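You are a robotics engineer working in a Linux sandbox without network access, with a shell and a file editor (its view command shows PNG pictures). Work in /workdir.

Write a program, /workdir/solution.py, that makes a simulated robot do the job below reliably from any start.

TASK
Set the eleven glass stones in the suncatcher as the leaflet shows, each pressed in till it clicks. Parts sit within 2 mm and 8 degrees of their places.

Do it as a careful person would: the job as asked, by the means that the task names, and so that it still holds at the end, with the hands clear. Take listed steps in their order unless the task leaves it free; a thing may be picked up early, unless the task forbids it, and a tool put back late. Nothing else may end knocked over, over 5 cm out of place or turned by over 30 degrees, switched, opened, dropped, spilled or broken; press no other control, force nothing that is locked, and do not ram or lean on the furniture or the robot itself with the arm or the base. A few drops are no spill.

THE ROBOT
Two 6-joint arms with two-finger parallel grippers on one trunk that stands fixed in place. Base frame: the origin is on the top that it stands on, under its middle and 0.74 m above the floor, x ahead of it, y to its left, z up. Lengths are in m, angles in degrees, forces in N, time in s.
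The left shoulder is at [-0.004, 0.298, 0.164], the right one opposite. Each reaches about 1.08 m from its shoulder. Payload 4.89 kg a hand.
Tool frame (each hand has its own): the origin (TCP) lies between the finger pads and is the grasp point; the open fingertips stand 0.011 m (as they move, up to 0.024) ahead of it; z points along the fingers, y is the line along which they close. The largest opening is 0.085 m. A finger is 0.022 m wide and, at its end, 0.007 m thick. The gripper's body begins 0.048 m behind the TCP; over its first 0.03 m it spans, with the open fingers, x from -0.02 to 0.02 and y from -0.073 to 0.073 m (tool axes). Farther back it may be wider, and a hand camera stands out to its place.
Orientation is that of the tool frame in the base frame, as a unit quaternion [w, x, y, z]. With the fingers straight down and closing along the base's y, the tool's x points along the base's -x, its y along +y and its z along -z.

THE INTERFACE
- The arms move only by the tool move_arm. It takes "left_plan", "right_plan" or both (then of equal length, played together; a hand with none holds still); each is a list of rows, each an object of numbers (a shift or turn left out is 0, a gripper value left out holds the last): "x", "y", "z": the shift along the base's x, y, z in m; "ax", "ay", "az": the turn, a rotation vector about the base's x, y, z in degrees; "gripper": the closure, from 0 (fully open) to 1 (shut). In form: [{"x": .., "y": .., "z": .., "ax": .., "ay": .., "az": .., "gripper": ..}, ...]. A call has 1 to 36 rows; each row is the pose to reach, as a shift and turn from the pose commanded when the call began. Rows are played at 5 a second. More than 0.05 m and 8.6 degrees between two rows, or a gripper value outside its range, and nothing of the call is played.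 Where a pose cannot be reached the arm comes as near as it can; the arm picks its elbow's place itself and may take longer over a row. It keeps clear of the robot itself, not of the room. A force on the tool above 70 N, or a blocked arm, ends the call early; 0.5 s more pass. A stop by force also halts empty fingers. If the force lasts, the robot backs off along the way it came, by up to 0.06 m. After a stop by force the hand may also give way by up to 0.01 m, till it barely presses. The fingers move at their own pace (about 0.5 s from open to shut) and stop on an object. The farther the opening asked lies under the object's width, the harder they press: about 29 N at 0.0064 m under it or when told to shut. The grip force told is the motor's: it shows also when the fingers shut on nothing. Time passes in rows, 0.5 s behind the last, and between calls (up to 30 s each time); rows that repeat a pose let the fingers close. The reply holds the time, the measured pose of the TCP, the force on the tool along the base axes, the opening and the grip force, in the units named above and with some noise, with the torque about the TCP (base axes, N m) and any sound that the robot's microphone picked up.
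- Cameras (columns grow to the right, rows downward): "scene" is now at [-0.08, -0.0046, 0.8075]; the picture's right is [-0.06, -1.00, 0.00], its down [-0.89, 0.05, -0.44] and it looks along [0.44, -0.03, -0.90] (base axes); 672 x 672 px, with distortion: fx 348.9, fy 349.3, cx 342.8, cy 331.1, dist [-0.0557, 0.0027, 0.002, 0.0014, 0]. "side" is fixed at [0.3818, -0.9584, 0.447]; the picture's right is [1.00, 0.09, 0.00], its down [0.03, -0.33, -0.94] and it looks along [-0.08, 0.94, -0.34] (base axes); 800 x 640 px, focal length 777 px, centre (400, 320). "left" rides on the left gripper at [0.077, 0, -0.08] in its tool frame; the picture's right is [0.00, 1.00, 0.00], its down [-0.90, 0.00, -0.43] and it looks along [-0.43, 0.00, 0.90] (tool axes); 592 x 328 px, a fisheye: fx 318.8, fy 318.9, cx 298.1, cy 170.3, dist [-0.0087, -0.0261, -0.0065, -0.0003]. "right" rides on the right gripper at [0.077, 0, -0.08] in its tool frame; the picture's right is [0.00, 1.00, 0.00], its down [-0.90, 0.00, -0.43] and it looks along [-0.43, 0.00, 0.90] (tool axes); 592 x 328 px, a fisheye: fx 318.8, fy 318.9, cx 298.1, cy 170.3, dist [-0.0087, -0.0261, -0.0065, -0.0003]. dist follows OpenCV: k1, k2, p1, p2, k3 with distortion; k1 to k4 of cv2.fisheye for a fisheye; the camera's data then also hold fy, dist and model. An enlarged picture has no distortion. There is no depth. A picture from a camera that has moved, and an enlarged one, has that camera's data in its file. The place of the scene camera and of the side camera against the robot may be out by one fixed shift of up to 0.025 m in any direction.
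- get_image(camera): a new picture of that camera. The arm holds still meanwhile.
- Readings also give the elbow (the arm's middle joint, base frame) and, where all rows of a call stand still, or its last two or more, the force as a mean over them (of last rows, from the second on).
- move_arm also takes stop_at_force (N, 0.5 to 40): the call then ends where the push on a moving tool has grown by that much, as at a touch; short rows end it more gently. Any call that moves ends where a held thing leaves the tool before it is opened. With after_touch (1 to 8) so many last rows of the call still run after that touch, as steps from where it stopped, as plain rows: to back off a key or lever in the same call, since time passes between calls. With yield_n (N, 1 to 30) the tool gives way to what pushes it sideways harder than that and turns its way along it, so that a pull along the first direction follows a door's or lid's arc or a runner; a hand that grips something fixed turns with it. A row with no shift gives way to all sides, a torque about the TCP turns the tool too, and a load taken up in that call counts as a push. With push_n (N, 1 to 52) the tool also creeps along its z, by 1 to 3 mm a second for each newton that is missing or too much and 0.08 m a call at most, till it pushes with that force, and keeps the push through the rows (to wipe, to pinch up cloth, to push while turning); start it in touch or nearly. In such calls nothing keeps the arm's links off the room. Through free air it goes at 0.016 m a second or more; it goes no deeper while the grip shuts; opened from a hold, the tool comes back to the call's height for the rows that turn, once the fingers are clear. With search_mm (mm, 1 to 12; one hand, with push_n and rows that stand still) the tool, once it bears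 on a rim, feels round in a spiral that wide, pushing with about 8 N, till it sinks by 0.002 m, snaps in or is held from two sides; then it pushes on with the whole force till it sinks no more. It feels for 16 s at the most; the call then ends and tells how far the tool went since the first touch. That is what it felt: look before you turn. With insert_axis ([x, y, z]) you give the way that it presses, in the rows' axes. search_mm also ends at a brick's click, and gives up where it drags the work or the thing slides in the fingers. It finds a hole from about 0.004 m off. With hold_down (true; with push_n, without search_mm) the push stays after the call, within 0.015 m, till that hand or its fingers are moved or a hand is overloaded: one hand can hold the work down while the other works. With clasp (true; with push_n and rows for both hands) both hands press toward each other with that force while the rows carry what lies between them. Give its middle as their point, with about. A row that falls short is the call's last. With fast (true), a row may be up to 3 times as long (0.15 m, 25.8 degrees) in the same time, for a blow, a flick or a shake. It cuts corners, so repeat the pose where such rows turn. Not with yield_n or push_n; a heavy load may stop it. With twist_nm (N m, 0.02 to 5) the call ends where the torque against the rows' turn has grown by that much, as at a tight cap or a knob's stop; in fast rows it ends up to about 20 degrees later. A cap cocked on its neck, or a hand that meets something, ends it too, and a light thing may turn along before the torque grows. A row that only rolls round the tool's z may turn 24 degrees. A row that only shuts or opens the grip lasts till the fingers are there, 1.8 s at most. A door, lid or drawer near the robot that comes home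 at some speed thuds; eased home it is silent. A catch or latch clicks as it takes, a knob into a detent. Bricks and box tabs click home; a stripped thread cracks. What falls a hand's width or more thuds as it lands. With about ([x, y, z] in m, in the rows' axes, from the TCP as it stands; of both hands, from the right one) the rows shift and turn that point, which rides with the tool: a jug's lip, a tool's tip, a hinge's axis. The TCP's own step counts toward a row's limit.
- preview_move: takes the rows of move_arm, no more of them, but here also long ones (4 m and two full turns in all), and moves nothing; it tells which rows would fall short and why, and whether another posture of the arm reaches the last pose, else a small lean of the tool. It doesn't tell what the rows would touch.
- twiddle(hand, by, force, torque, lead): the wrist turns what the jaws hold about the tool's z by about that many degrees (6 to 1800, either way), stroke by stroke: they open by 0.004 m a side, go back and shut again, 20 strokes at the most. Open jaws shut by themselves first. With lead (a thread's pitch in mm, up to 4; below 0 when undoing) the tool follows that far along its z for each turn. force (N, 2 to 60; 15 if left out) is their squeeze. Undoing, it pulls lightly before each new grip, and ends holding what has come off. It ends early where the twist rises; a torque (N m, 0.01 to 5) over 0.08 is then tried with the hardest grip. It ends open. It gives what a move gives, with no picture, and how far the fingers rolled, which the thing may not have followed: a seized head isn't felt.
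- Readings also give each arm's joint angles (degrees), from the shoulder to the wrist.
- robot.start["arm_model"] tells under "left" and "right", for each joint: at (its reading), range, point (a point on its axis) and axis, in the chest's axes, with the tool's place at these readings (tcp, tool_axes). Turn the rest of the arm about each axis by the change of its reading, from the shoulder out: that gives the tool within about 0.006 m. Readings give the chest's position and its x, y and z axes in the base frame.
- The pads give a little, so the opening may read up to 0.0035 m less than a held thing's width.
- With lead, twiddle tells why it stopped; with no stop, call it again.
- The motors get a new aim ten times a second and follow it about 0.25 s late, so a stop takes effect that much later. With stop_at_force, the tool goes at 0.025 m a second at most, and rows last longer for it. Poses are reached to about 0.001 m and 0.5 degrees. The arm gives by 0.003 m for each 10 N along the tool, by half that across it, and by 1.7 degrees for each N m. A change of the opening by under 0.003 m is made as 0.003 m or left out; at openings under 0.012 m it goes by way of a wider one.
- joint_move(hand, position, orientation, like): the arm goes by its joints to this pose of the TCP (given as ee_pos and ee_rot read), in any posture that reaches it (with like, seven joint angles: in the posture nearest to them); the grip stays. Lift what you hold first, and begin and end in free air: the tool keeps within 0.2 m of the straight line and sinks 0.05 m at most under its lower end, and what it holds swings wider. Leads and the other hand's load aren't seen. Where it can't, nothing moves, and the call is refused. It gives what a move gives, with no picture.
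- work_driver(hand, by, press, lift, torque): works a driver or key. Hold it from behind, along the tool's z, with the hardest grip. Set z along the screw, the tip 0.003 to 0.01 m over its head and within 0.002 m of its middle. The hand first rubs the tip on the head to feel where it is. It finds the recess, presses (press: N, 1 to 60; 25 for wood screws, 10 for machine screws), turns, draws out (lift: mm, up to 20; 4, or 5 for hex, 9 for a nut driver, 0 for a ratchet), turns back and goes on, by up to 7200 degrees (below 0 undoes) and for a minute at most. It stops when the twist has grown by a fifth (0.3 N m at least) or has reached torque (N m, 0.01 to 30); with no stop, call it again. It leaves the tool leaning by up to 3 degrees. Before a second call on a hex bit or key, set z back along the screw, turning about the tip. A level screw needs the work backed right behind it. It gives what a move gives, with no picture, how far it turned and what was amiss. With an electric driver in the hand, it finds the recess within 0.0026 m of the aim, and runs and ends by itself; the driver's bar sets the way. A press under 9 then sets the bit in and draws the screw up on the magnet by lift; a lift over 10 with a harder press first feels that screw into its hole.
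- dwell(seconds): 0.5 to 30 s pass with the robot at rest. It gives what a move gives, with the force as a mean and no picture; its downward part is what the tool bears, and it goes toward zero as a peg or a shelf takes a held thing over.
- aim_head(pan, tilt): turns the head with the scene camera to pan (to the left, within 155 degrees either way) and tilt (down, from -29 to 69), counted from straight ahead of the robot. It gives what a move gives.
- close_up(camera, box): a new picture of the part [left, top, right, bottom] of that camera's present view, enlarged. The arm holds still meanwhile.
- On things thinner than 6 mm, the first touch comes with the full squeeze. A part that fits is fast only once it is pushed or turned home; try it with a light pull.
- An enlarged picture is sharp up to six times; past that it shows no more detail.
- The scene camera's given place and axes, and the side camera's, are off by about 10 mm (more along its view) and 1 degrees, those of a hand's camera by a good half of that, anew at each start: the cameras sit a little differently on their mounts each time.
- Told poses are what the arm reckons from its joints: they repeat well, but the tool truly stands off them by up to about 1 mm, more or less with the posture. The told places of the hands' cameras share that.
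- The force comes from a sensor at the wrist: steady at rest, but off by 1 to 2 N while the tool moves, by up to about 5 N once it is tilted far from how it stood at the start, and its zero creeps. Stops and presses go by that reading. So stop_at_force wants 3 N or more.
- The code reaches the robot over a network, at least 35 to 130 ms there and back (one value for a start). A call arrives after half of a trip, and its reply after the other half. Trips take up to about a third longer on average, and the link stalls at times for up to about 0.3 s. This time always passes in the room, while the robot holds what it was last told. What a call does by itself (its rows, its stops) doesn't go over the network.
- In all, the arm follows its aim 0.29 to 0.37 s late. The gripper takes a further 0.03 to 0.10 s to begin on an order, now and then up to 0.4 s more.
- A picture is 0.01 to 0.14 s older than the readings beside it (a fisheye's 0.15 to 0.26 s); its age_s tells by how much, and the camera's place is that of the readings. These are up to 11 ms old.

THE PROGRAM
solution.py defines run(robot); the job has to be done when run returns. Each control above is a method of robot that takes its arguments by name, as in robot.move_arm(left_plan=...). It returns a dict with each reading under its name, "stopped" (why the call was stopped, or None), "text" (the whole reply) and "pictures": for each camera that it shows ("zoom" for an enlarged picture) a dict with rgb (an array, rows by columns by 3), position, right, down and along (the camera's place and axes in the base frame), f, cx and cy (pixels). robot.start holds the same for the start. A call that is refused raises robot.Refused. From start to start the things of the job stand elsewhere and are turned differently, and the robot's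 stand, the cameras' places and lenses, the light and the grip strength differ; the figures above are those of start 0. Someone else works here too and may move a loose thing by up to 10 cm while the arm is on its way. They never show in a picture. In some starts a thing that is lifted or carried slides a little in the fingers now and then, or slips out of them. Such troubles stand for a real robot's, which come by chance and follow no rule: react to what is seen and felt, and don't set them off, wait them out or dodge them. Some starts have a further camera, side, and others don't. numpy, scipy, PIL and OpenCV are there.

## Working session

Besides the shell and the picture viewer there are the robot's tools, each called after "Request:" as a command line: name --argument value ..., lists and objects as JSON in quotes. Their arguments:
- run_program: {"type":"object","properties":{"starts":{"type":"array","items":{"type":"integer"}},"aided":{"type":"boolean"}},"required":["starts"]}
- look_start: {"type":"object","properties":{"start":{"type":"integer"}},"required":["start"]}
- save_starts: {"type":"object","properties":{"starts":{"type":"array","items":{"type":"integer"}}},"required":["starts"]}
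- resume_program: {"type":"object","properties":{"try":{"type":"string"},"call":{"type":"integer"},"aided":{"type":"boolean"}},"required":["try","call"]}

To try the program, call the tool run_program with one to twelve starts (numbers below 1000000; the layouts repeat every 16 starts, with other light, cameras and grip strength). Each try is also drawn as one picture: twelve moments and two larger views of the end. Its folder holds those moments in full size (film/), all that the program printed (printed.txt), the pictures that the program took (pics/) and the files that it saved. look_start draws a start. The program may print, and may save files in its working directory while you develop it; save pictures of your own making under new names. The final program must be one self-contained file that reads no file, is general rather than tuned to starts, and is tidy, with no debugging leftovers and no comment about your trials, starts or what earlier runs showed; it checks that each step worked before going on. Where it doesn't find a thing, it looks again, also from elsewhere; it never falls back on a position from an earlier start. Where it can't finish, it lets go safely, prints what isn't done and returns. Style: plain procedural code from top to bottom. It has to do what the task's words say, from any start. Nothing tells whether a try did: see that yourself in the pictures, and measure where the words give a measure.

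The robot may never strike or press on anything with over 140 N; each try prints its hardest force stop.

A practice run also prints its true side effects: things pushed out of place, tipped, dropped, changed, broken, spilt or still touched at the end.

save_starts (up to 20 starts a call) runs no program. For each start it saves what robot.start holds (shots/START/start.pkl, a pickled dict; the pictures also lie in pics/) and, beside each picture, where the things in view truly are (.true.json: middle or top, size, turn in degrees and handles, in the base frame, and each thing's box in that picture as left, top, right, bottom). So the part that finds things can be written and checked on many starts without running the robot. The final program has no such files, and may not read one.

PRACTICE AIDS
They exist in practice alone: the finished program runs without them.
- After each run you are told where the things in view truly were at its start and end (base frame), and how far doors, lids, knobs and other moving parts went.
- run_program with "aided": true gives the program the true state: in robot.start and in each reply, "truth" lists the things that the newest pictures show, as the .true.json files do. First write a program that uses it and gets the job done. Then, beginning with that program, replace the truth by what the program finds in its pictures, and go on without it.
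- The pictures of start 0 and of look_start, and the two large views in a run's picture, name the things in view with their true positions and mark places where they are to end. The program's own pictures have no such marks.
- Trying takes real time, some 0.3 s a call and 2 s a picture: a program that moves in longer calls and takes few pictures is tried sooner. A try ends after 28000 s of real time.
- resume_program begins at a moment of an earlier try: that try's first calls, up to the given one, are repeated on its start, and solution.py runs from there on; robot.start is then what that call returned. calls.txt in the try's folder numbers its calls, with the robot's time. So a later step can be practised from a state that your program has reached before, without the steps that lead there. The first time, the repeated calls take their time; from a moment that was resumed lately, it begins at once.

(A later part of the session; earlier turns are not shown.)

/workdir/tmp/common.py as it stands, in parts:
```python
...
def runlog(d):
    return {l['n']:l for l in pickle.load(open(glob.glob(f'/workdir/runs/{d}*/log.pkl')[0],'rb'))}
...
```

```bash
cd /workdir; df -h . | tail -1; ls runs/008_start1/pics | grep png | sed -n '5,22p' | tr '\n' ' '; python3 - <<'E'
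import sys; sys.path.insert(0,'tmp')
from common import *
L=runlog('008_start1'); print(sorted(L)[:18])
E
head -14 runs/008_start1/calls.txt | cut -c1-120
```

```text
/dev/vda        252G  2.0G   80G   3% /
007_left.png 010_left.png 012_left.png 014_left.png 017_left.png 021_zoom.png 024_zoom.png 028_zoom.png 031_zoom.png 035_zoom.png 040_zoom.png 043_zoom.png 048_zoom.png 056_zoom.png 059_zoom.png 067_zoom.png 074_zoom.png 081_zoom.png [6, 8, 10, 12, 14, 17, 20, 23, 26, 29, 33, 36, 40, 46, 49, 55, 61, 67]
1 2.2 s move_arm
2 4.2 s move_arm
3 10.3 s move_arm
4 11.6 s move_arm
5 15.1 s move_arm
6 15.2 s get_image
7 17.1 s move_arm
8 17.1 s get_image
9 19.0 s move_arm
10 19.1 s get_image
11 21.0 s move_arm
12 21.0 s get_image
13 22.9 s move_arm
14 23.0 s get_image
```

```bash
cd /workdir && ls -la . src dev tmp runs | head -120 && wc -l src/*
```

```text
.:
total 116
drwxr-xr-x 10 agent agent  4096 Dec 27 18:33 .
drwxr-xr-x 22 root  root   4096 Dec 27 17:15 ..
drwxr-xr-x  2 agent agent  4096 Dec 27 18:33 __pycache__
drwxr-xr-x  2 agent agent  4096 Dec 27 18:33 dev
-rwxr-xr-x  1 agent agent   184 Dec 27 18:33 mk.sh
drwxr-xr-x  2 agent agent  4096 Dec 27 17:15 pics
drwxr-xr-x 18 agent agent  4096 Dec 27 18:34 runs
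drwxr-xr-x 18 agent agent  4096 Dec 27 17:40 shots
-rw-r--r--  1 agent agent 67060 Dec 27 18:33 solution.py
drwxr-xr-x  2 agent agent  4096 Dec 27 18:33 src
drwxr-xr-x  3 agent agent  4096 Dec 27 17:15 start0
drwxr-xr-x  2 agent agent  4096 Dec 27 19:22 tmp

dev:
total 40
drwxr-xr-x  2 agent agent 4096 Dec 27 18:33 .
drwxr-xr-x 10 agent agent 4096 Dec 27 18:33 ..
-rw-r--r--  1 agent agent 2702 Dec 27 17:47 base.py
-rw-r--r--  1 agent agent 1379 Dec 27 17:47 e1.py
-rw-r--r--  1 agent agent  770 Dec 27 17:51 e2.py
-rw-r--r--  1 agent agent 1836 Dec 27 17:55 e3.py
-rw-r--r--  1 agent agent 1452 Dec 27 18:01 e4.py
-rw-r--r--  1 agent agent  956 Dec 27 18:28 e5.py
-rw-r--r--  1 agent agent 4398 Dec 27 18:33 wrap.py

runs:
total 72
drwxr-xr-x 18 agent agent 4096 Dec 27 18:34 .
drwxr-xr-x 10 agent agent 4096 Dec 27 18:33 ..
drwxr-xr-x  4 agent agent 4096 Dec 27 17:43 002_start0
drwxr-xr-x  4 agent agent 4096 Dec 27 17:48 003_start0
drwxr-xr-x  4 agent agent 4096 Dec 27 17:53 004_start0
drwxr-xr-x  4 agent agent 4096 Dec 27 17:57 005_start0
drwxr-xr-x  4 agent agent 4096 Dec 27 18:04 006_start1
drwxr-xr-x  4 agent agent 4096 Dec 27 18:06 006_start11
drwxr-xr-x  4 agent agent 4096 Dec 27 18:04 006_start12
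drwxr-xr-x  4 agent agent 4096 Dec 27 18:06 006_start14
drwxr-xr-x  4 agent agent 4096 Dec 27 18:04 006_start2
drwxr-xr-x  4 agent agent 4096 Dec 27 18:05 006_start3
drwxr-xr-x  4 agent agent 4096 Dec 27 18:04 006_start4
drwxr-xr-x  4 agent agent 4096 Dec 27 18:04 006_start6
drwxr-xr-x  4 agent agent 4096 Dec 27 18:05 006_start7
drwxr-xr-x  4 agent agent 4096 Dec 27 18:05 006_start9
drwxr-xr-x  4 agent agent 4096 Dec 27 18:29 007_start3
drwxr-xr-x  4 agent agent 4096 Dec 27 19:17 008_start1

src:
total 92
drwxr-xr-x  2 agent agent 4096 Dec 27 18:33 .
drwxr-xr-x 10 agent agent 4096 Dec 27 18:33 ..
-rw-r--r--  1 agent agent 4907 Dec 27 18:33 10_head.py
-rw-r--r--  1 agent agent 4590 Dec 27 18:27 30_pictures.py
-rw-r--r--  1 agent agent 8013 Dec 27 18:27 40_frame.py
-rw-r--r--  1 agent agent 8063 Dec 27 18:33 45_stones.py
-rw-r--r--  1 agent agent 9022 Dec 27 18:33 50_map.py
-rw-r--r--  1 agent agent 4914 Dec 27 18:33 60_moves.py
-rw-r--r--  1 agent agent 5610 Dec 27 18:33 70_look.py
-rw-r--r--  1 agent agent 8744 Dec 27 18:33 80_handle.py
-rw-r--r--  1 agent agent 8799 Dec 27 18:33 90_main.py

tmp:
total 8184
drwxr-xr-x  2 agent agent    4096 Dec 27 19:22 .
drwxr-xr-x 10 agent agent    4096 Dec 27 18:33 ..
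-rw-r--r--  1 agent agent     372 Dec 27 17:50 X.pkl
-rw-r--r--  1 agent agent 1463598 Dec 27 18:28 a.png
-rw-r--r--  1 agent agent   62662 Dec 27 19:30 all.py
-rw-r--r--  1 agent agent 1577146 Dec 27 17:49 b.png
-rw-r--r--  1 agent agent    2652 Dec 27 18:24 cal.pkl
-rw-r--r--  1 agent agent    1349 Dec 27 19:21 common.py
-rw-r--r--  1 agent agent     436 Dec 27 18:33 ed.py
-rw-r--r--  1 agent agent    6071 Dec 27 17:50 ffit.py
-rw-r--r--  1 agent agent     541 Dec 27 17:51 ffit2.py
-rw-r--r--  1 agent agent     663 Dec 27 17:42 lst.py
-rw-r--r--  1 agent agent 2517384 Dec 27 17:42 m0.png
-rw-r--r--  1 agent agent 2480401 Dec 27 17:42 m1.png
-rw-r--r--  1 agent agent     380 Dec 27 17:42 mont.py
-rw-r--r--  1 agent agent     768 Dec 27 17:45 mount.py
-rw-r--r--  1 agent agent     985 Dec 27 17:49 rect.py
-rw-r--r--  1 agent agent    2448 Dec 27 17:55 sfit.py
-rw-r--r--  1 agent agent  171895 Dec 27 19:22 shape.pkl
-rw-r--r--  1 agent agent     483 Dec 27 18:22 t1.py
-rw-r--r--  1 agent agent    1107 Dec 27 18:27 t2.py
-rw-r--r--  1 agent agent    1438 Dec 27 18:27 t3.py
-rw-r--r--  1 agent agent     977 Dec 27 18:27 t4.py
-rw-r--r--  1 agent agent     847 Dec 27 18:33 t5.py
-rw-r--r--  1 agent agent    1040 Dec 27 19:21 t6.py
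-rw-r--r--  1 agent agent     832 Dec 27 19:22 t7.py
-rw-r--r--  1 agent agent     610 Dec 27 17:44 tile.py
-rw-r--r--  1 agent agent    1218 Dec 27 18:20 v.py
  138 src/10_head.py
  106 src/30_pictures.py
  161 src/40_frame.py
  152 src/45_stones.py
  176 src/50_map.py
  123 src/60_moves.py
  128 src/70_look.py
  171 src/80_handle.py
  233 src/90_main.py
 1388 total
```

```bash
cd /workdir && cat src/10_head* src/30_pictures* src/40_frame*
```

```text
"""Set the eleven glass stones in the suncatcher.

The left hand does the work and its camera does the seeing. The program surveys the table,
calibrates the camera on the frame and then fills the settings in the leaflet's order: the
large stone, the five ovals, the five small ones, each dome up and pressed until it snaps.
A stone that lies tipped or upside down is first turned over and set down again.

A pose is a pair (position, rotation matrix) in the base frame. Lengths are in metres.
"""
from functools import lru_cache
from types import SimpleNamespace

import cv2
import numpy as np
from scipy.ndimage import map_coordinates
from scipy.optimize import least_squares
from scipy.spatial.transform import Rotation

# The stones: semi-axes, and rings of 16 corners as (share of the semi-axes, inset, height).
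STONE_AXES = {"large": (0.015, 0.015), "oval": (0.018, 0.011), "small": (0.0085, 0.0085)}
STONE_RINGS = [(1, 0.0005, 0), (1, 0, 0.0005), (1, 0, 0.0103), (0.82, 0, 0.0133), (0.45, 0, 0.0158)]
STONE_MIDDLE = 0.008  # a stone's pose is that of this point above its flat back
WALL_TOP = 0.0103
OUTLINE_BLUR = 0.0  # mm by which a stone looks larger than it is

# The frame: settings in the leaflet's order as (kind, distance from the middle, bearing).
SETTINGS = ([("large", 0.0, 0)] + [("oval", 0.043, 72 * k) for k in range(5)]
            + [("small", 0.066, 72 * k + 36) for k in range(5)])
BEZEL_GAP, BEZEL_WALL, BEZEL_TOP = 0.00035, 0.0028, 0.0065
BAR_HALF, BAR_TOP, WIRE, RING = 0.00205, 0.0033, 0.00155, 0.078
SEAT = 0.003  # height of a set stone's back

# The things around the work.
BOARD = (0.19, 0.25, 0.008)
LEAFLET = (0.193, 0.42, 0.265)
ROBOT_PARTS = [((0.005, 0.0), 0.055, 0.8), ((0.06, -0.42), 0.085, 0.3)]  # (centre, radius, top)

# The hand and its camera, in the tool frame.
MAX_OPENING = 0.085
CAMERA_AT = np.array([0.077, 0.0, -0.08])
CAMERA_AXES = np.array([[0, -0.9025, -0.4307], [1, 0, 0], [0, -0.4307, 0.9025]])
FINGERS_DOWN = np.diag([-1.0, 1.0, -1.0])
FINGER_HALF = 0.011
UP = np.array([0.0, 0.0, 1.0])

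# The left arm: where its first two axes meet, its wrist's three lengths, and how near to and
# far from the shoulder the wrist may come.
SHOULDER = np.array([0.06, 0.42, 0.164])
WRIST = (0.242, 0.1, 0.134)
SPAN = (0.168, 0.8)

# How the hand works.
SAFE_HEIGHT = 0.34  # of the TCP, above all that stands on the table
SWEEPS = [(0.3, -90, (0.24, 0.1, -0.04, -0.18, -0.3)),  # rows of survey pictures as (x, yaw, ys)
          (0.24, -90, (0.27, 0.14, 0.01, -0.12, -0.25)),
          (0.34, 90, (0.2, 0.07, -0.06, -0.19, -0.3))]
APPROACH, HOVER = 0.03, 0.03  # above a stone before taking it, above a setting for the last look
LEANS = np.arange(-50, 46, 5)
PRESS = 28  # N
FRAME_SEEN = 0.2  # the least share of the frame's edges that a good fit finds
STONE_MISFIT = 0.4  # mm

# The map of the table: its corner, its cell and its size (rows along x, columns along y).
MAP_CORNER, CELL, MAP_SHAPE = np.array([-0.1, -0.64]), 0.001, (900, 1240)

job = SimpleNamespace()  # the robot and all that is known so far


class Setback(Exception):
    """A step did not work out. The program looks again and tries anew."""


# ---------------------------------------------------------------- geometry

def turn(axis, degrees):
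    axis = np.asarray(axis, float)
    return Rotation.from_rotvec(axis / np.linalg.norm(axis) * degrees, degrees=True).as_matrix()


def rotvec(rot):
    return Rotation.from_matrix(rot).as_rotvec(degrees=True)


def from_rotvec(degrees):
    return Rotation.from_rotvec(degrees, degrees=True).as_matrix()


def unit(v):
    return v / (np.linalg.norm(v, axis=-1, keepdims=True) + 1e-12)


def angle_between(a, b):
    return np.degrees(np.arccos(np.clip(unit(a) @ unit(b), -1, 1)))


def swing(a, b):
    """The smallest turn that takes direction a to direction b, as a rotation vector."""
    return unit(np.cross(a, b)) * angle_between(a, b)


def hand_down(yaw, lean=0.0):
    """Fingers down. At yaw 0 the camera is on the robot's side; a lean lowers the camera."""
    return turn(UP, yaw) @ turn([0, 1, 0], -lean) @ FINGERS_DOWN


def compose(a, b):
    return a[0] + a[1] @ b[0], a[1] @ b[1]


def invert(pose):
    return -pose[1].T @ pose[0], pose[1].T


def place(pose, points):
    return points @ pose[1].T + pose[0]


def shifted(pose, by):
    return pose[0] + by, pose[1]


def circle(n):
    t = np.arange(n) * 2 * np.pi / n
    return np.c_[np.cos(t), np.sin(t)]


def stone_corners(kind):
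    axes = np.array(STONE_AXES[kind])
    return np.vstack([np.c_[circle(16) * (axes * share - inset), np.full(16, z - STONE_MIDDLE)]
                      for share, inset, z in STONE_RINGS])


def setting_pose(index):
    """The pose of the stone that is set in this setting, in the frame's own axes."""
    _, distance, bearing = SETTINGS[index]
    rot = turn(UP, bearing)
    return rot @ [distance, 0, SEAT + STONE_MIDDLE], rot


# ---------------------------------------------------------------- pictures

def make_view(picture):
    """A picture with its camera's data and, per pixel, how well it shows each colour."""
    axes = np.c_[picture["right"], picture["down"], picture["along"]]
    logs = np.log(cv2.GaussianBlur(picture["rgb"].astype(np.float32), (0, 0), 0.7) + 6)
    u, v = logs[..., 0] - logs[..., 1], logs[..., 1] - logs[..., 2]
    gold = np.minimum(v - 1.3 * u, 0.5 + 4 * u)
    gold -= np.median(gold[np.abs(gold) < 0.3])
    return SimpleNamespace(
        told=(np.array(picture["position"], float), Rotation.from_matrix(axes).as_matrix()),
        f=picture["f"], centre=np.array([picture["cx"], picture["cy"]]),
        dist=picture["dist"] if picture.get("model") == "fisheye" else None,
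        size=np.array(u.shape[::-1]), logs=logs, gold=gold,
        colour={"large": gold - 0.2,
                "oval": np.minimum(u - v - 0.45, 3 * (u + v) + 0.3),
                "small": np.minimum(-u - v - 0.35, 3 * (0.35 * u - v))})


def hand_pose(view):
    """Where the hand was when it took the picture."""
    rot = view.told[1] @ Rotation.from_matrix(CAMERA_AXES).as_matrix().T
    return view.told[0] - job.told_offset - rot @ CAMERA_AT, rot


def camera_pose(view, mount=None):
    """The camera's pose; the mount is its error: a shift in mm and a turn in degrees."""
    mount = job.mount if mount is None else mount
    position, rot = view.told
    return position - job.told_offset + rot @ mount[:3] / 1000, rot @ from_rotvec(mount[3:])


def to_pixels(view, camera, points):
    local = (points - camera[0]) @ camera[1]
    flat = local[..., :2] / np.maximum(local[..., 2:], 1e-4)
    if view.dist is not None:
        radius = np.linalg.norm(flat, axis=-1, keepdims=True) + 1e-9
        t = np.minimum(np.arctan(radius), 1.25)
        flat = flat / radius * t * np.polyval([*view.dist[::-1], 1], t * t)
    return flat * view.f + view.centre


def to_rays(view, camera, pixels):
    flat = (pixels - view.centre) / view.f
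    if view.dist is not None:
        radius = np.linalg.norm(flat, axis=-1, keepdims=True) + 1e-9
        t = radius
        for _ in range(6):
            t = radius / np.polyval([*view.dist[::-1], 1], t * t)
        flat = flat / radius * np.tan(t)
    return unit(np.concatenate([flat, np.ones_like(flat[..., :1])], axis=-1) @ camera[1].T)


def to_level(view, pixels, height):
    """The points at this height that these pixels show."""
    camera = camera_pose(view)
    rays = to_rays(view, camera, pixels)
    return camera[0] + rays * (height - camera[0][2]) / np.minimum(rays[..., 2:], -1e-3)


def sample(image, pixels):
    return map_coordinates(image, [pixels[..., 1], pixels[..., 0]], order=1, cval=np.nan)


def in_clear_view(view, pixels):
    """Which pixels lie inside the picture and, in a whole one, beside the fingers."""
    inside = ((pixels > 1) & (pixels < view.size - 2)).all(axis=-1)
    if view.dist is None:
        return inside
    across = np.abs(pixels[..., 0] - view.centre[0])
    return inside & (across < 270) & (pixels[..., 1] < 185)


def grid(corner, shape, cell):
    return np.moveaxis(np.mgrid[:shape[0], :shape[1]], 0, -1) * cell + corner


def top_view(views, layer, cells, height):
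    """A layer of the pictures, laid flat on these cells; NaN where no picture shows them."""
    points = np.dstack([cells, np.full(cells.shape[:2], height)])
    result = np.full(cells.shape[:2], np.nan, np.float32)
    nearest = np.full(cells.shape[:2], np.inf)
    for view in views:
        camera = camera_pose(view)
        pixels = to_pixels(view, camera, points)
        distance = np.linalg.norm(points - camera[0], axis=-1)
        better = in_clear_view(view, pixels) & (distance < nearest)
        result[better], nearest[better] = sample(layer(view), pixels[better]), distance[better]
    return result


def best_match(image, cells, reach, pattern, yaws, method):
    """Slide and turn pattern(x, y) over a top view. Gives the best score and (x, y, yaw)."""
    cell = cells[1, 0, 0] - cells[0, 0, 0]
    half = round(reach / cell)
    patch = grid(-half * cell, (2 * half + 1, 2 * half + 1), cell)
    best = (-np.inf, None)
    for yaw in yaws:
        local = patch @ turn(UP, yaw)[:2, :2]
        scores = cv2.matchTemplate(image, pattern(local[..., 0], local[..., 1]).astype(np.float32), method)
        row, column = np.unravel_index(np.argmax(scores), scores.shape)
        if scores[row, column] > best[0]:
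            best = (scores[row, column], np.r_[cells[row + half, column + half], yaw])
    return best


# ---------------------------------------------------------------- seeing the frame

def frame_height(x, y, filled):
    """The top of the frame and its set stones at points in its own axes; 0 where it is open."""
    radius = np.hypot(x, y)
    top = np.where(np.abs(radius - RING) < WIRE, 2 * WIRE, 0.0)
    for index, (kind, distance, bearing) in enumerate(SETTINGS):
        cos, sin = np.cos(np.radians(bearing)), np.sin(np.radians(bearing))
        u, v = cos * x + sin * y - distance, cos * y - sin * x
        a, b = STONE_AXES[kind]
        inner = np.hypot(u / (a + BEZEL_GAP), v / (b + BEZEL_GAP)) < 1
        outer = np.hypot(u / (a + BEZEL_WALL), v / (b + BEZEL_WALL)) < 1
        if distance:
            spoke = (np.abs(v) < WIRE) & (u > -distance) & (radius > 0.018) & (radius < RING)
            top = np.where(spoke & ~outer, np.maximum(top, 2 * WIRE), top)
        top = np.where(outer & ~inner, BEZEL_TOP, top)
        top = np.where(inner & (np.minimum(np.abs(u), np.abs(v)) < BAR_HALF), BAR_TOP, top)
        if index in filled:
            top = np.where(inner, SEAT + 2 * STONE_MIDDLE, top)
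    return top


def note_filled(filled):
    """Keep the list of filled settings and the frame's relief that goes with it."""
    cells = grid(-0.09, (451, 451), 0.0004)
    job.filled, job.relief = filled, frame_height(cells[..., 0], cells[..., 1], filled)


def relief_at(points):
    return map_coordinates(job.relief, np.moveaxis((points + 0.09) / 0.0004, -1, 0), order=0)


def frame_edges():
    """Points on the frame's walls: x, y, the outward normal, bottom, top, and a wire's radius."""
    rows = []

    def add(points, normals, bearing, low, high, radius=0.0):
        rot = turn(UP, bearing)[:2, :2]
        normals = unit(np.broadcast_to(normals, points.shape))
        rows.append(np.c_[points @ rot.T, normals @ rot.T, np.tile([low, high, radius], (len(points), 1))])

    along_bar = np.r_[np.linspace(-0.9, -0.35, 4), np.linspace(0.35, 0.9, 4)][:, None]
    for kind, distance, bearing in SETTINGS:
        middle, ring = np.array([distance, 0]), circle(48)
        outer, inner = np.add(STONE_AXES[kind], BEZEL_WALL), np.add(STONE_AXES[kind], BEZEL_GAP)
        add(middle + ring * outer, ring * outer[::-1], bearing, 0, BEZEL_TOP)
        add(middle + ring * inner, -ring * inner[::-1], bearing, 0, BEZEL_TOP - 0.0003)
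        for side in np.array([[1, 0], [-1, 0], [0, 1], [0, -1]]):
            add(middle + along_bar * side[::-1] * inner + side * BAR_HALF, side, bearing, 0, BAR_TOP)
        if kind == "small":
            spoke = np.c_[np.linspace(0.021, 0.052, 10), np.zeros(10)]
            for side in (-1, 1):
                add(spoke, [0, side], bearing, WIRE, WIRE, WIRE)
    for side in (-1, 1):
        add(circle(130) * RING, circle(130) * side, 0, WIRE, WIRE, WIRE)
    return np.vstack(rows)


def frame_outline(edges, eye):
    """Where these walls end against the table as seen from eye, and the way out from there."""
    points, normals = edges[:, [0, 1, 4]], np.c_[edges[:, 2:4], np.zeros(len(edges))]
    sight = eye - points
    points[:, 2] = np.where((sight * normals).sum(axis=1) > 0, edges[:, 4], edges[:, 5])
    outward = unit(np.cross(np.cross(UP, normals), sight))
    return points + outward * edges[:, 6:], outward


def frame_pose(frame):
    """The frame's pose from its x, y, z in mm and its yaw."""
    return frame[:3] / 1000, turn(UP, frame[3])


def match_frame_edges(view, frame, reach):
    """Look for each visible edge within reach (mm) of where it should be."""
    camera = compose(invert(frame_pose(frame)), camera_pose(view))
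    edges = frame_edges()
    points, outward = frame_outline(edges, camera[0])
    beside, pixels = points + 0.0008 * outward, to_pixels(view, camera, points)
    visible = in_clear_view(view, pixels)
    sight = (camera[0] - beside) / (camera[0] - beside)[:, 2:]
    for z in np.r_[0.0002:0.007:0.001, 0.009:0.02:0.002]:
        visible &= relief_at((beside + sight * (z - beside[:, 2:]))[:, :2]) < z
    per_mm = (to_pixels(view, camera, beside) - pixels) / 0.8
    steps = np.linspace(-reach, reach, 41)
    values = sample(view.gold, pixels[:, None] + per_mm[:, None] * steps[:, None]) - 0.2
    falls = (values[:, :-1] > 0) & (values[:, 1:] <= 0)
    nearest = np.where(falls, np.abs(steps[:-1]), np.inf).argmin(axis=1)
    found = np.flatnonzero(visible & falls.any(axis=1))
    before, after = values[found, nearest[found]], values[found, nearest[found] + 1]
    shift = steps[nearest[found]] + (steps[1] - steps[0]) * before / (before - after)
    per_mm = per_mm[found]
    return SimpleNamespace(view=view, edges=edges[found], expected=visible.sum(),
                           pixels=pixels[found] + per_mm * shift[:, None],
                           gauge=per_mm / (per_mm ** 2).sum(axis=1, keepdims=True))


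def fit_frame(views, frame, with_mount=False):
    """Fit the frame's pose, and on request the camera's mount, to the edges in close views.

    Gives the pose and the share of the expected edges that lie where the fit puts them.
    """
    def errors(x, matches):
        mount = x[4:] if with_mount else job.mount
        parts = []
        for m in matches:
            camera = compose(invert(frame_pose(x[:4])), camera_pose(m.view, mount))
            pixels = to_pixels(m.view, camera, frame_outline(m.edges, camera[0])[0])
            parts.append(((pixels - m.pixels) * m.gauge).sum(axis=1))
        priors = [np.full(400, x[2]), x[4:7] / 30, x[7:] / 3] if with_mount else [np.full(4, x[2] / 2)]
        return np.concatenate(parts + priors)

    x = np.r_[frame, job.mount] if with_mount else np.array(frame)
    for reach in (3, 3, 2, 1.5, 1):
        matches = [match_frame_edges(view, x[:4], reach) for view in views]
        x = least_squares(errors, x, args=(matches,), loss="soft_l1", f_scale=reach / 8, max_nfev=8).x
        if with_mount:
            job.mount = x[4:]
    close = np.abs(errors(x, matches)[:sum(len(m.edges) for m in matches)]) < 0.35
    return x[:4], close.sum() / max(sum(m.expected for m in matches), 150)


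def spot_frame(views, cells, heights, yaws):
    """The frame's rough pose by its pattern, with the height at which the pattern fits best."""
    def layer(view):
        stones = np.maximum(view.colour["oval"], view.colour["small"]) if len(job.filled) > 1 else 0
        return np.clip(np.maximum(view.gold - 0.1, stones), 0, 0.4)

    def pattern(x, y):
        return cv2.GaussianBlur(np.float32(frame_height(x, y, job.filled) > 0), (0, 0), 0.8)

    beside_leaflet = leaflet_height(cells) == 0
    found = []
    for height in heights:
        image = np.nan_to_num(top_view(views, layer, cells, height + 0.004)) * beside_leaflet
        image = image + np.float32(0.02 * (np.indices(image.shape).sum(axis=0) % 2))
        score, (x, y, yaw) = best_match(image, cells, 0.088, pattern, yaws, cv2.TM_CCOEFF_NORMED)
        found.append((score, np.array([x * 1000, y * 1000, height * 1000, yaw])))
    return max(found, key=lambda item: item[0])


def calibrate(views, frame):
    """Find the camera's mount and the frame's pose together from close views all round."""
    cells = grid(frame[:2] / 1000 - 0.13, (131, 131), 0.002)
    marks = np.c_[circle(8) * 0.05, np.zeros(8)]
    pixels = []
    for view in views:
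        _, seen = spot_frame([view], cells, np.arange(-0.015, 0.016, 0.005), frame[3] + np.arange(-8, 9, 2))
        pixels.append(to_pixels(view, camera_pose(view), place(frame_pose(seen), marks)))

    def errors(x):
        points = place(frame_pose(x[:4]), marks)
        parts = [(to_pixels(view, camera_pose(view, x[4:]), points) - seen).ravel() * 200 / view.f
                 for view, seen in zip(views, pixels)]
        return np.concatenate(parts + [np.full(20, x[2]), x[4:7] / 8, x[7:] / 0.5])

    x = least_squares(errors, np.r_[frame, job.mount], loss="soft_l1").x
    job.mount = x[4:]
    frame, _ = fit_frame(views, x[:4], with_mount=True)
    return fit_frame(views, frame, with_mount=True)
```

```bash
cd /workdir && cat src/45_stones* src/50_map* src/60_moves*
```

```text
# ---------------------------------------------------------------- seeing the stones

def set_stones():
    """The kinds and poses of the stones that are set."""
    return [(SETTINGS[i][0], compose(frame_pose(job.frame), setting_pose(i))) for i in sorted(job.filled)]


def disc(radius):
    size = 2 * max(round(radius), 1) + 1
    return cv2.getStructuringElement(cv2.MORPH_ELLIPSE, (size, size))


def brass_mask(view, per_mm):
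    """The pixels that show the frame, which is as yellow as the large stone."""
    pixels = grid(0, view.gold.shape, 1)[..., ::-1]
    mask = np.zeros(view.gold.shape, bool)
    for z in (0.0, BAR_TOP - 0.0002, BEZEL_TOP - 0.0002):
        local = place(invert(frame_pose(job.frame)), to_level(view, pixels, z))
        mask |= relief_at(local[..., :2]) > z
    return cv2.dilate(np.uint8(mask), disc(0.8 * per_mm))


def colour_mask(view, kind, per_mm):
    """The pixels of this kind of stone, and those that cannot be told."""
    unknown = brass_mask(view, per_mm) if kind == "large" else np.zeros(view.gold.shape, np.uint8)
    mask = cv2.morphologyEx(np.uint8(view.colour[kind] > 0) & (1 - unknown), cv2.MORPH_OPEN, disc(0.3 * per_mm))
    if unknown.any():
        mask |= unknown & cv2.morphologyEx(mask, cv2.MORPH_CLOSE, disc(5 * per_mm))
    return mask, unknown


def hidden_by_leaflet(camera, point):
    line = point + np.linspace(0, 1, 200)[:, None] * (camera[0] - point)
    return bool((leaflet_height(line[:, :2]) > line[:, 2]).any())


def spot_stones(views):
    """The loose stones in these pictures, each with its kind, rough place and footprint."""
    seen = []
    for view in views:
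        camera = camera_pose(view)
        taken = np.zeros(view.gold.shape, np.uint8)
        for kind, pose in set_stones():
            corners = to_pixels(view, camera, place(pose, stone_corners(kind)))
            cv2.fillConvexPoly(taken, cv2.convexHull(np.int32(np.round(corners))), 1)
        per_mm = view.f / 1000 / camera[0][2]
        free = 1 - cv2.dilate(taken, disc(2 * per_mm))
        for kind, (a, b) in STONE_AXES.items():
            mask = colour_mask(view, kind, per_mm)[0] & free
            for contour in cv2.findContours(mask, cv2.RETR_EXTERNAL, cv2.CHAIN_APPROX_NONE)[0]:
                pixels = cv2.convexHull(contour)[:, 0].astype(float)
                rough = to_level(view, pixels.mean(axis=0), STONE_MIDDLE)
                if len(pixels) < 5 or not in_clear_view(view, pixels).all() or not on_table(rough):
                    continue
                height = height_at(job.ground, rough[None], limit=BOARD[2])[0] + STONE_MIDDLE
                footprint = to_level(view, pixels, height)[:, :2]
                middle, sides, _ = cv2.minAreaRect(np.float32(footprint))
                share = cv2.contourArea(np.float32(footprint)) / (np.pi * a * b)
                point = np.r_[middle, height]
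                if 0.4 < share < 4 and min(sides) > 0.009 and not hidden_by_leaflet(camera, point):
                    seen.append(SimpleNamespace(kind=kind, at=point, footprint=footprint, share=share,
                                                slant=angle_between(camera[0] - point, UP)))
    stones = []
    for stone in sorted(seen, key=lambda s: s.slant):
        if stone.slant < 45 and all(other.kind != stone.kind or np.linalg.norm(other.at - stone.at) > 0.016
                                    for other in stones):
            stones.append(stone)
    return stones


def tangent_planes(view, kind, near, others):
    """Planes through the camera that touch the outline of the stone near this point.

    Parts of the outline that run into other stones or out of the picture are left out.
    Gives rows of (outward normal, offset), or None if no such stone is in the picture.
    """
    camera = camera_pose(view)
    middle = to_pixels(view, camera, near)
    per_mm = view.f / 1000 / np.linalg.norm(near - camera[0])
    pixels = grid(0, view.gold.shape, 1)[..., ::-1]
    distance = np.linalg.norm(pixels - middle, axis=-1) / per_mm
    own = distance < 1000 * STONE_AXES[kind][0] + 16
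    for other in others:
        own &= distance * per_mm < np.linalg.norm(pixels - to_pixels(view, camera, other), axis=-1)
    mask, unknown = colour_mask(view, kind, per_mm)
    count, labels = cv2.connectedComponents(mask & own)
    votes = np.bincount(labels[distance < 1000 * STONE_AXES[kind][0]], minlength=count + 1)[1:]
    if votes.max() < 40 * per_mm ** 2:
        return None
    blob = np.uint8(labels == 1 + votes.argmax())
    outline = np.vstack(cv2.findContours(blob, cv2.RETR_EXTERNAL, cv2.CHAIN_APPROX_NONE)[0])[:, 0]
    foreign = ((mask > 0) & ~own) | (unknown > 0)
    for name in {"oval", "small"} - {kind}:
        foreign |= view.colour[name] > 0.35
    foreign[[0, -1]] = foreign[:, [0, -1]] = True
    foreign = cv2.dilate(np.uint8(foreign), disc(0.8 * per_mm))
    outward = circle(64)
    touch = outline[(outline @ outward.T).argmax(axis=0)]
    usable = foreign[touch[:, 1], touch[:, 0]] == 0
    if usable.sum() < 20:
        return None
    touch, outward = touch[usable].astype(float), outward[usable]
    sideways = outward[:, ::-1] * [1, -1]
    normals = unit(np.cross(to_rays(view, camera, touch), to_rays(view, camera, touch + sideways)))
    normals *= np.sign((normals * to_rays(view, camera, touch + outward)).sum(axis=1, keepdims=True))
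    return np.c_[normals, normals @ camera[0]]


def fit_stone(kind, planes, positions, rots, stiffness):
    """Move the stone from each of these poses till it touches the planes.

    stiffness (6 by 6, on the shift in mm and the turn in degrees) holds it to where it began.
    Gives the poses and their misfits in mm. An outline that falls short of the stone, as
    where it glints or is partly hidden, counts for less than one that reaches past it.
    """
    corners, normals = stone_corners(kind), planes[:, :3]
    start_positions, start_rots = positions, rots
    for scale in np.geomspace(2, 0.15, 30):
        touching = corners[(normals @ rots @ corners.T).argmax(axis=2)] @ rots.transpose(0, 2, 1)
        gaps = (((touching + positions[:, None]) * normals).sum(axis=2) - planes[:, 3]) * 1000 + OUTLINE_BLUR
        weights = 1 / (1 + (gaps / np.where(gaps > 0, scale, 2 * scale)) ** 2)
        slopes = np.dstack([np.broadcast_to(normals, touching.shape),
                            np.radians(np.cross(touching, normals)) * 1000])
        weighted = (slopes * weights[..., None]).transpose(0, 2, 1)
        moved = np.c_[(positions - start_positions) * 1000, rotvec(rots @ start_rots.transpose(0, 2, 1))]
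        steps = -np.linalg.solve(weighted @ slopes + stiffness + 0.01 * np.eye(6),
                                 weighted @ gaps[..., None] + stiffness @ moved[..., None])[..., 0]
        positions, rots = positions + steps[:, :3] / 1000, from_rotvec(steps[:, 3:]) @ rots
    return positions, rots, np.minimum(np.abs(gaps), np.where(gaps > 0, 0.8, 2)).mean(axis=1)


def lying_pose(kind, planes, near):
    """How a loose stone lies: its pose and the misfit. It has to rest on something."""
    leans = [np.eye(3), turn([1, 0, 0], 180)] + [turn([*axis, 0], tilt) for axis in circle(8)
                                                 for tilt in (30, 90, 130)]
    spins = (0, 45, 90, 135) if kind == "oval" else (0, 11)
    rots = np.array([lean @ turn(UP, spin) for lean in leans for spin in spins])
    positions, rots, misfits = fit_stone(kind, planes, np.tile(near, (len(rots), 1)), rots, np.zeros((6, 6)))
    doubts = []
    for position, rot in zip(positions, rots):
        corners = place((position, rot), stone_corners(kind))
        lowest = corners[:, 2].min()
        doubts.append(0.04 * min(abs(lowest), abs(lowest - BOARD[2]), 0.003) * 1000
                      + 0.015 * (angle_between(rot[:, 2], UP) > 6))
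    best = np.argmin(misfits + doubts)
    rot = rots[best]
    for level in (UP, -UP):
        if angle_between(rot[:, 2], level) < 5:
            rot = from_rotvec(swing(rot[:, 2], level)) @ rot
    return (positions[best], rot), misfits[best]


# ---------------------------------------------------------------- the map of the table

def table_cells():
    return grid(MAP_CORNER, np.floor_divide(MAP_SHAPE, 2), 2 * CELL)


def in_axes_of(spot, cells):
    """The x and y of cells in the axes of a thing that stands at (x, y, yaw)."""
    return np.moveaxis((cells - spot[:2]) @ turn(UP, spot[2])[:2, :2], -1, 0)


def contrast(inside, outside):
    return inside / inside.sum() - outside / outside.sum()


def find_board_and_leaflet(views):
    """Both are pale rectangles on the wood. The leaflet's spot is the middle of its front edge."""
    cells = table_cells()
    warmth = top_view(views, lambda view: view.logs[..., 0] - view.logs[..., 2], cells, 0.004)
    gold = top_view(views, lambda view: view.gold, cells, 0.004)
    wood = np.median(warmth[(warmth > 0.25) & (np.abs(gold) < 0.25)])
    pale = np.nan_to_num(np.clip(1 - warmth / wood, 0, 1), nan=0.3).astype(np.float32)
    printed = np.maximum(pale, np.abs(gold) > 0.35)

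    def leaflet(x, y):
        past_end = np.abs(y) - LEAFLET[1] / 2
        front = contrast((x > 0) & (x < 0.012) & (past_end < 0), (x < 0) & (x > -0.012) & (past_end < 0))
        face = contrast((x > 0) & (x < 0.1) & (past_end < 0), (x < 0) & (x > -0.03) & (past_end < 0))
        ends = contrast((x > 0) & (x < 0.05) & (past_end < 0) & (past_end > -0.02),
                        (x > 0) & (x < 0.05) & (past_end > 0) & (past_end < 0.02))
        return (front + face + ends) / 3

    def board(x, y):
        past_edge = np.maximum(np.abs(x) - BOARD[0] / 2, np.abs(y) - BOARD[1] / 2) + 0.004
        return (contrast((past_edge < 0) & (past_edge > -0.008), (past_edge > 0) & (past_edge < 0.008))
                + contrast(past_edge < 0, (past_edge > 0) & (past_edge < 0.02))) / 2

    leaflet_score, job.leaflet = best_match(printed, cells, 0.24, leaflet, np.arange(-20, 21), cv2.TM_CCORR)
    board_score, job.board = best_match(pale, cells, 0.16, board, np.arange(-10, 11), cv2.TM_CCORR)
    return leaflet_score, board_score


def leaflet_height(cells):
    """The leaflet leans back from its front edge. Given with a margin."""
    x, y = in_axes_of(job.leaflet, cells)
    ramp = np.clip((x + 0.004) * 1.5, 0, LEAFLET[2] + 0.01)
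    return np.where((np.abs(y) < LEAFLET[1] / 2 + 0.005) & (x < LEAFLET[0] + 0.04), ramp, 0.0)


def on_table(point):
    return 0.05 < point[0] < 0.7 and abs(point[1]) < 0.58 and all(
        np.linalg.norm(point[:2] - centre) > radius for centre, radius, _ in ROBOT_PARTS)


def height_at(heights, points, limit=np.inf):
    cells = np.clip(np.round((points[:, :2] - MAP_CORNER) / CELL).astype(int), 0, np.subtract(MAP_SHAPE, 1))
    return np.minimum(heights[cells[:, 0], cells[:, 1]], limit)


def map_ground(views):
    """The heights of all that stays where it is: board, leaflet, wall, cloths and the robot's own feet."""
    cells = table_cells()
    x, y = in_axes_of(job.board, cells)
    heights = BOARD[2] * ((np.abs(x) < BOARD[0] / 2 + 0.001) & (np.abs(y) < BOARD[1] / 2 + 0.001))
    dyed = top_view(views, lambda view: view.logs[..., 1:].max(axis=2) - view.logs[..., 0], cells, 0.005) > 0.3
    cloth = cv2.morphologyEx(np.uint8(dyed), cv2.MORPH_OPEN, disc(8))
    heaps = np.minimum(cv2.distanceTransform(cloth, cv2.DIST_L2, 5) * 2 * CELL * 1.5, 0.125)
    wall = 0.28 * (cells[..., 0] > job.leaflet[0] + LEAFLET[0] + 0.01)
    heights = np.maximum.reduce([heights, heaps, wall, leaflet_height(cells)])
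    for centre, radius, top in ROBOT_PARTS:
        heights[np.linalg.norm(cells - centre, axis=-1) < radius] = top
    job.ground = np.kron(heights, np.ones((2, 2))).astype(np.float32)


def obstacles(without=None, with_frame=True):
    """The ground with the frame and the loose stones on it."""
    heights = job.ground.copy()
    if with_frame and job.frame is not None:
        first = np.round((job.frame[:2] / 1000 - 0.09 - MAP_CORNER) / CELL).astype(int)
        patch = heights[first[0]:first[0] + 180, first[1]:first[1] + 180]
        x, y = in_axes_of(job.frame[[0, 1, 3]] / [1000, 1000, 1], grid(MAP_CORNER + first * CELL, patch.shape, CELL))
        np.maximum(patch, relief_at(np.dstack([x, y])), out=patch)
    stones = np.zeros_like(heights)
    for stone in job.stones:
        if stone is not without:
            corners = np.int32(np.round((stone.footprint - MAP_CORNER) / CELL))[:, ::-1]
            cv2.fillConvexPoly(stones, cv2.convexHull(np.ascontiguousarray(corners)), stone.at[2] + 0.011)
    return np.maximum(heights, stones)


# ---------------------------------------------------------------- room for the arm

def tip_ahead(opening):
    """How far the fingertips stand ahead of the TCP."""
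    return np.interp(opening, [0, 0.017, 0.03, 0.045, 0.06, 0.085], [0.024, 0.0243, 0.0235, 0.0218, 0.0188, 0.011])


def box_points(xs, ys, zs, step):
    ticks = [np.linspace(low, high, int(np.ceil((high - low) / step)) + 1) for low, high in (xs, ys, zs)]
    points = np.stack(np.meshgrid(*ticks, indexing="ij"), axis=-1)
    surface = np.ones(points.shape[:3], bool)
    surface[1:-1, 1:-1, 1:-1] = False
    return points[surface]


@lru_cache(maxsize=None)
def hand_points(opening, margin):
    """The hand's surface in the tool frame, widened by a margin that is larger further back."""
    tip, pad, wide, more = tip_ahead(opening), opening / 2, FINGER_HALF + margin, 2.5 * margin
    half = np.vstack([
        box_points((-wide, wide), (pad, pad + 0.0075 + margin), (tip - 0.007, tip), 0.003),
        box_points((-wide, wide), (pad, pad + 0.0145 + margin), (tip - 0.037, tip - 0.012), 0.005),
        box_points((-0.016 - margin, 0.016 + margin), (0, pad + 0.03 + more), (-0.045, tip - 0.037), 0.009),
        box_points((-0.02 - more, 0.02 + more), (0, 0.073 + more), (-0.1, -0.04), 0.014)])
    body = np.vstack([np.c_[circle(16) * (0.039 + more), np.full(16, z)] for z in np.arange(-0.078, -0.22, -0.02)])
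    plug = box_points((-0.055 - more, -0.03), (-0.02, 0.02), (-0.125, -0.083 + margin), 0.012)
    camera = box_points((-0.014 - more, 0.014 + more), (-0.008 - more, 0.02), (-0.035, -0.007 + more), 0.01)
    return np.vstack([half, half * [1, -1, 1], body, plug, place((CAMERA_AT, CAMERA_AXES), camera)])


def arm_posture(pose):
    """The arm's heading, the roll of its last joint, its span and the middles of its wrist's housings."""
    position, rot = pose
    third = position - WRIST[0] * rot[:, 2]
    out = third - SHOULDER
    heading = np.degrees(np.arctan2(out[1], out[0]) + np.arcsin(min(WRIST[2] / np.hypot(*out[:2]), 1)))
    left = turn(UP, heading)[:, 1]
    ahead = unit(np.cross(rot[:, 2], left))
    second = third - WRIST[1] * ahead
    first = second + WRIST[2] * left
    roll = np.degrees(np.arctan2(ahead @ rot[:, 1], -ahead @ rot[:, 0]))
    return heading, roll, np.linalg.norm(first - SHOULDER), np.array([first, second, third])


def intrusion(pose, heights, opening, margin):
    """How deep hand and wrist would reach into the map; infinite where the arm can't take the pose."""
    _, roll, span, housings = arm_posture(pose)
    if abs(roll) > 165 or not SPAN[0] < span < SPAN[1]:
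        return np.inf
    bowl = np.vstack([np.c_[circle(10) * radius, np.full(10, -depth)] for radius, depth in ((0.065, 0.02), (0.035, 0.06))])
    points = np.vstack([place(pose, hand_points(round(opening, 3), margin)), *(housings[:, None] + bowl)])
    return (height_at(heights, points) - points[:, 2]).max()


def yaw_and_tilt(pose):
    """The hand's yaw, counted as its last joint can turn, and its tilt as a rotation vector."""
    tilt = swing(-UP, pose[1][:, 2])
    level = from_rotvec(-tilt) @ pose[1] @ FINGERS_DOWN
    heading = arm_posture(pose)[0]
    return np.r_[heading + (np.degrees(np.arctan2(level[1, 0], level[0, 0])) - heading + 180) % 360 - 180, tilt]


def between(start, goal, step):
    """Poses along the straight way, the goal being the last."""
    a, b = yaw_and_tilt(start), yaw_and_tilt(goal)
    count = int(max(np.linalg.norm(goal[0] - start[0]) / step, (abs(b[0] - a[0]) + np.linalg.norm(b[1:] - a[1:])) / 8)) + 1
    poses = []
    for share in np.arange(1, count + 1) / count:
        angles = a + share * (b - a)
        poses.append((start[0] + share * (goal[0] - start[0]), from_rotvec(angles[1:]) @ hand_down(angles[0])))
    return poses


def route(goal):
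    """The way to a pose: up as far as is needed, across, and down. None if there is no way."""
    start, heights = job.aim["left"], obstacles()
    step = 0.02 if job.held else 0.04
    for level in (0, 0.055, 0.07, 0.09, 0.12, 0.16, 0.2, 0.26, 0.32):
        up, over = [shifted(pose, UP * max(level - pose[0][2], 0)) for pose in (start, goal)]
        if all(intrusion(pose, heights, job.opening, 0.008) < -0.012 for pose in [up] + between(up, over, 0.015)):
            legs = [(start, up), (up, over), (over, goal)]
            return [pose for a, b in legs if a[0] is not b[0] and (a is up or abs(a[0][2] - b[0][2]) > 0.0005)
                    for pose in between(a, b, step) + [b]]
    return None


# ---------------------------------------------------------------- moving

def measured(hand="left"):
    w, x, y, z = job.reading[hand + "_ee_rot"]
    return np.array(job.reading[hand + "_ee_pos"]), Rotation.from_quat([x, y, z, w]).as_matrix()


def rows_for(poses, hand):
    start, rows, last = job.aim[hand], [], np.zeros(3)
    for position, rot in poses:
        short = rotvec(rot @ start[1].T)
        last = min(short, short - 360 * unit(short), key=lambda vector: np.linalg.norm(vector - last))
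        rows.append(dict(zip(("x", "y", "z", "ax", "ay", "az"), np.r_[position - start[0], last].tolist())))
    return rows


def take_in(reply):
    job.reading = reply
    job.snapped |= any(line.startswith("heard") and "snap" in line for line in reply["text"].splitlines())


def play(poses, hand="left", **options):
    """Move through the poses. Tells whether the move was stopped on the way."""
    for first in range(0, len(poses), 36):
        part = poses[first:first + 36]
        take_in(job.robot.move_arm(**{hand + "_plan": rows_for(part, hand)}, **options))
        stopped = job.reading["stopped"]
        job.aim[hand] = measured(hand) if stopped else part[-1]
        if job.held and job.reading["left_grip_width"] < job.held.width - 0.004:
            job.held = None
            raise Setback("the stone slipped out of the fingers")
        if stopped:
            return True
    return False


def arrived(hand="left"):
    (position, rot), (aim, aim_rot) = measured(hand), job.aim[hand]
    if np.linalg.norm(position - aim) < 0.004 and np.linalg.norm(rotvec(rot @ aim_rot.T)) < 3:
        return True
    job.aim[hand] = position, rot
    return False


def follow(poses, hand="left"):
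    """Move through free air and come to rest."""
    if play(poses + poses[-1:] * 2, hand) or not arrived(hand):
        raise Setback(f"the {hand} hand did not get to where it was sent")


def glide(by, step=0.01):
    """A straight move from where the hand is."""
    follow(between(job.aim["left"], shifted(job.aim["left"], by), step))


def feel(by, force, step=0.004):
    """A straight move that ends at a touch. Tells whether there was one."""
    poses = between(job.aim["left"], shifted(job.aim["left"], by), step)
    return play(poses + poses[-1:], stop_at_force=force)


def can_go(*goals):
    """Whether there is a way to the first pose and the robot can go on from there to the others."""
    poses = route(goals[0])
    if poses is None:
        return False
    poses = poses[:-1:len(poses) // 25 + 1] + list(goals)
    return "fall short" not in job.robot.preview_move(left_plan=rows_for(poses, "left"))["text"]


def travel(goal):
    poses = route(goal)
    if poses is None:
        raise Setback("no free way for the hand")
    follow(poses)


def settle(goal):
    """Take out the small error with which the arm stops."""
    position, rot = measured()
    aim, aim_rot = job.aim["left"]
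    follow([(aim + goal[0] - position, goal[1] @ rot.T @ aim_rot)])


def set_opening(opening):
    job.opening = min(opening, MAX_OPENING)
    take_in(job.robot.move_arm(left_plan=[{"gripper": 1 - job.opening / MAX_OPENING}]))


def whole_view():
    view = make_view(job.robot.get_image(camera="left")["pictures"]["left"])
    job.told_offsets.append(view.told[0] - place(measured(), CAMERA_AT))
    job.told_offset = np.mean(job.told_offsets[:10], axis=0)
    job.lens = view
    return view


def close_view(point, radius):
    """An enlarged picture of what lies within this radius of the point."""
    position, rot = compose(measured(), (CAMERA_AT, CAMERA_AXES))
    camera = position + rot @ job.mount[:3] / 1000, rot @ from_rotvec(job.mount[3:])
    middle = np.clip(to_pixels(job.lens, camera, point), 20, job.lens.size - 20)
    half = job.lens.f * radius / np.linalg.norm(point - camera[0])
    box = np.r_[np.maximum(middle - half, 0), np.minimum(middle + half, job.lens.size)]
    return make_view(job.robot.close_up(camera="left", box=[int(v) for v in box])["pictures"]["zoom"])


def clear_the_hands():
    """Lift both hands above everything, and swing the right arm out of the left one's way."""
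    for hand in ("left", "right"):
        start = job.aim[hand]
        follow([shifted(start, UP * (SAFE_HEIGHT - start[0][2]) * share / 5) for share in range(1, 6)], hand)
    poses, (position, rot) = [], job.aim["right"]
    for bearing, radius in ((-20, 0.4), (-50, 0.4), (-80, 0.4), (-110, 0.4), (-110, 0.55)):
        goal = np.r_[SHOULDER[:2] * [1, -1], SAFE_HEIGHT] + turn(UP, bearing) @ [radius, 0, 0]
        change = rotvec(hand_down(bearing) @ rot.T)
        count = int(max(np.linalg.norm(goal - position) / 0.04, np.linalg.norm(change) / 8)) + 1
        poses += [(position + (goal - position) * k / count, from_rotvec(change * k / count) @ rot)
                  for k in range(1, count + 1)]
        position, rot = poses[-1]
    follow(poses, "right")
```

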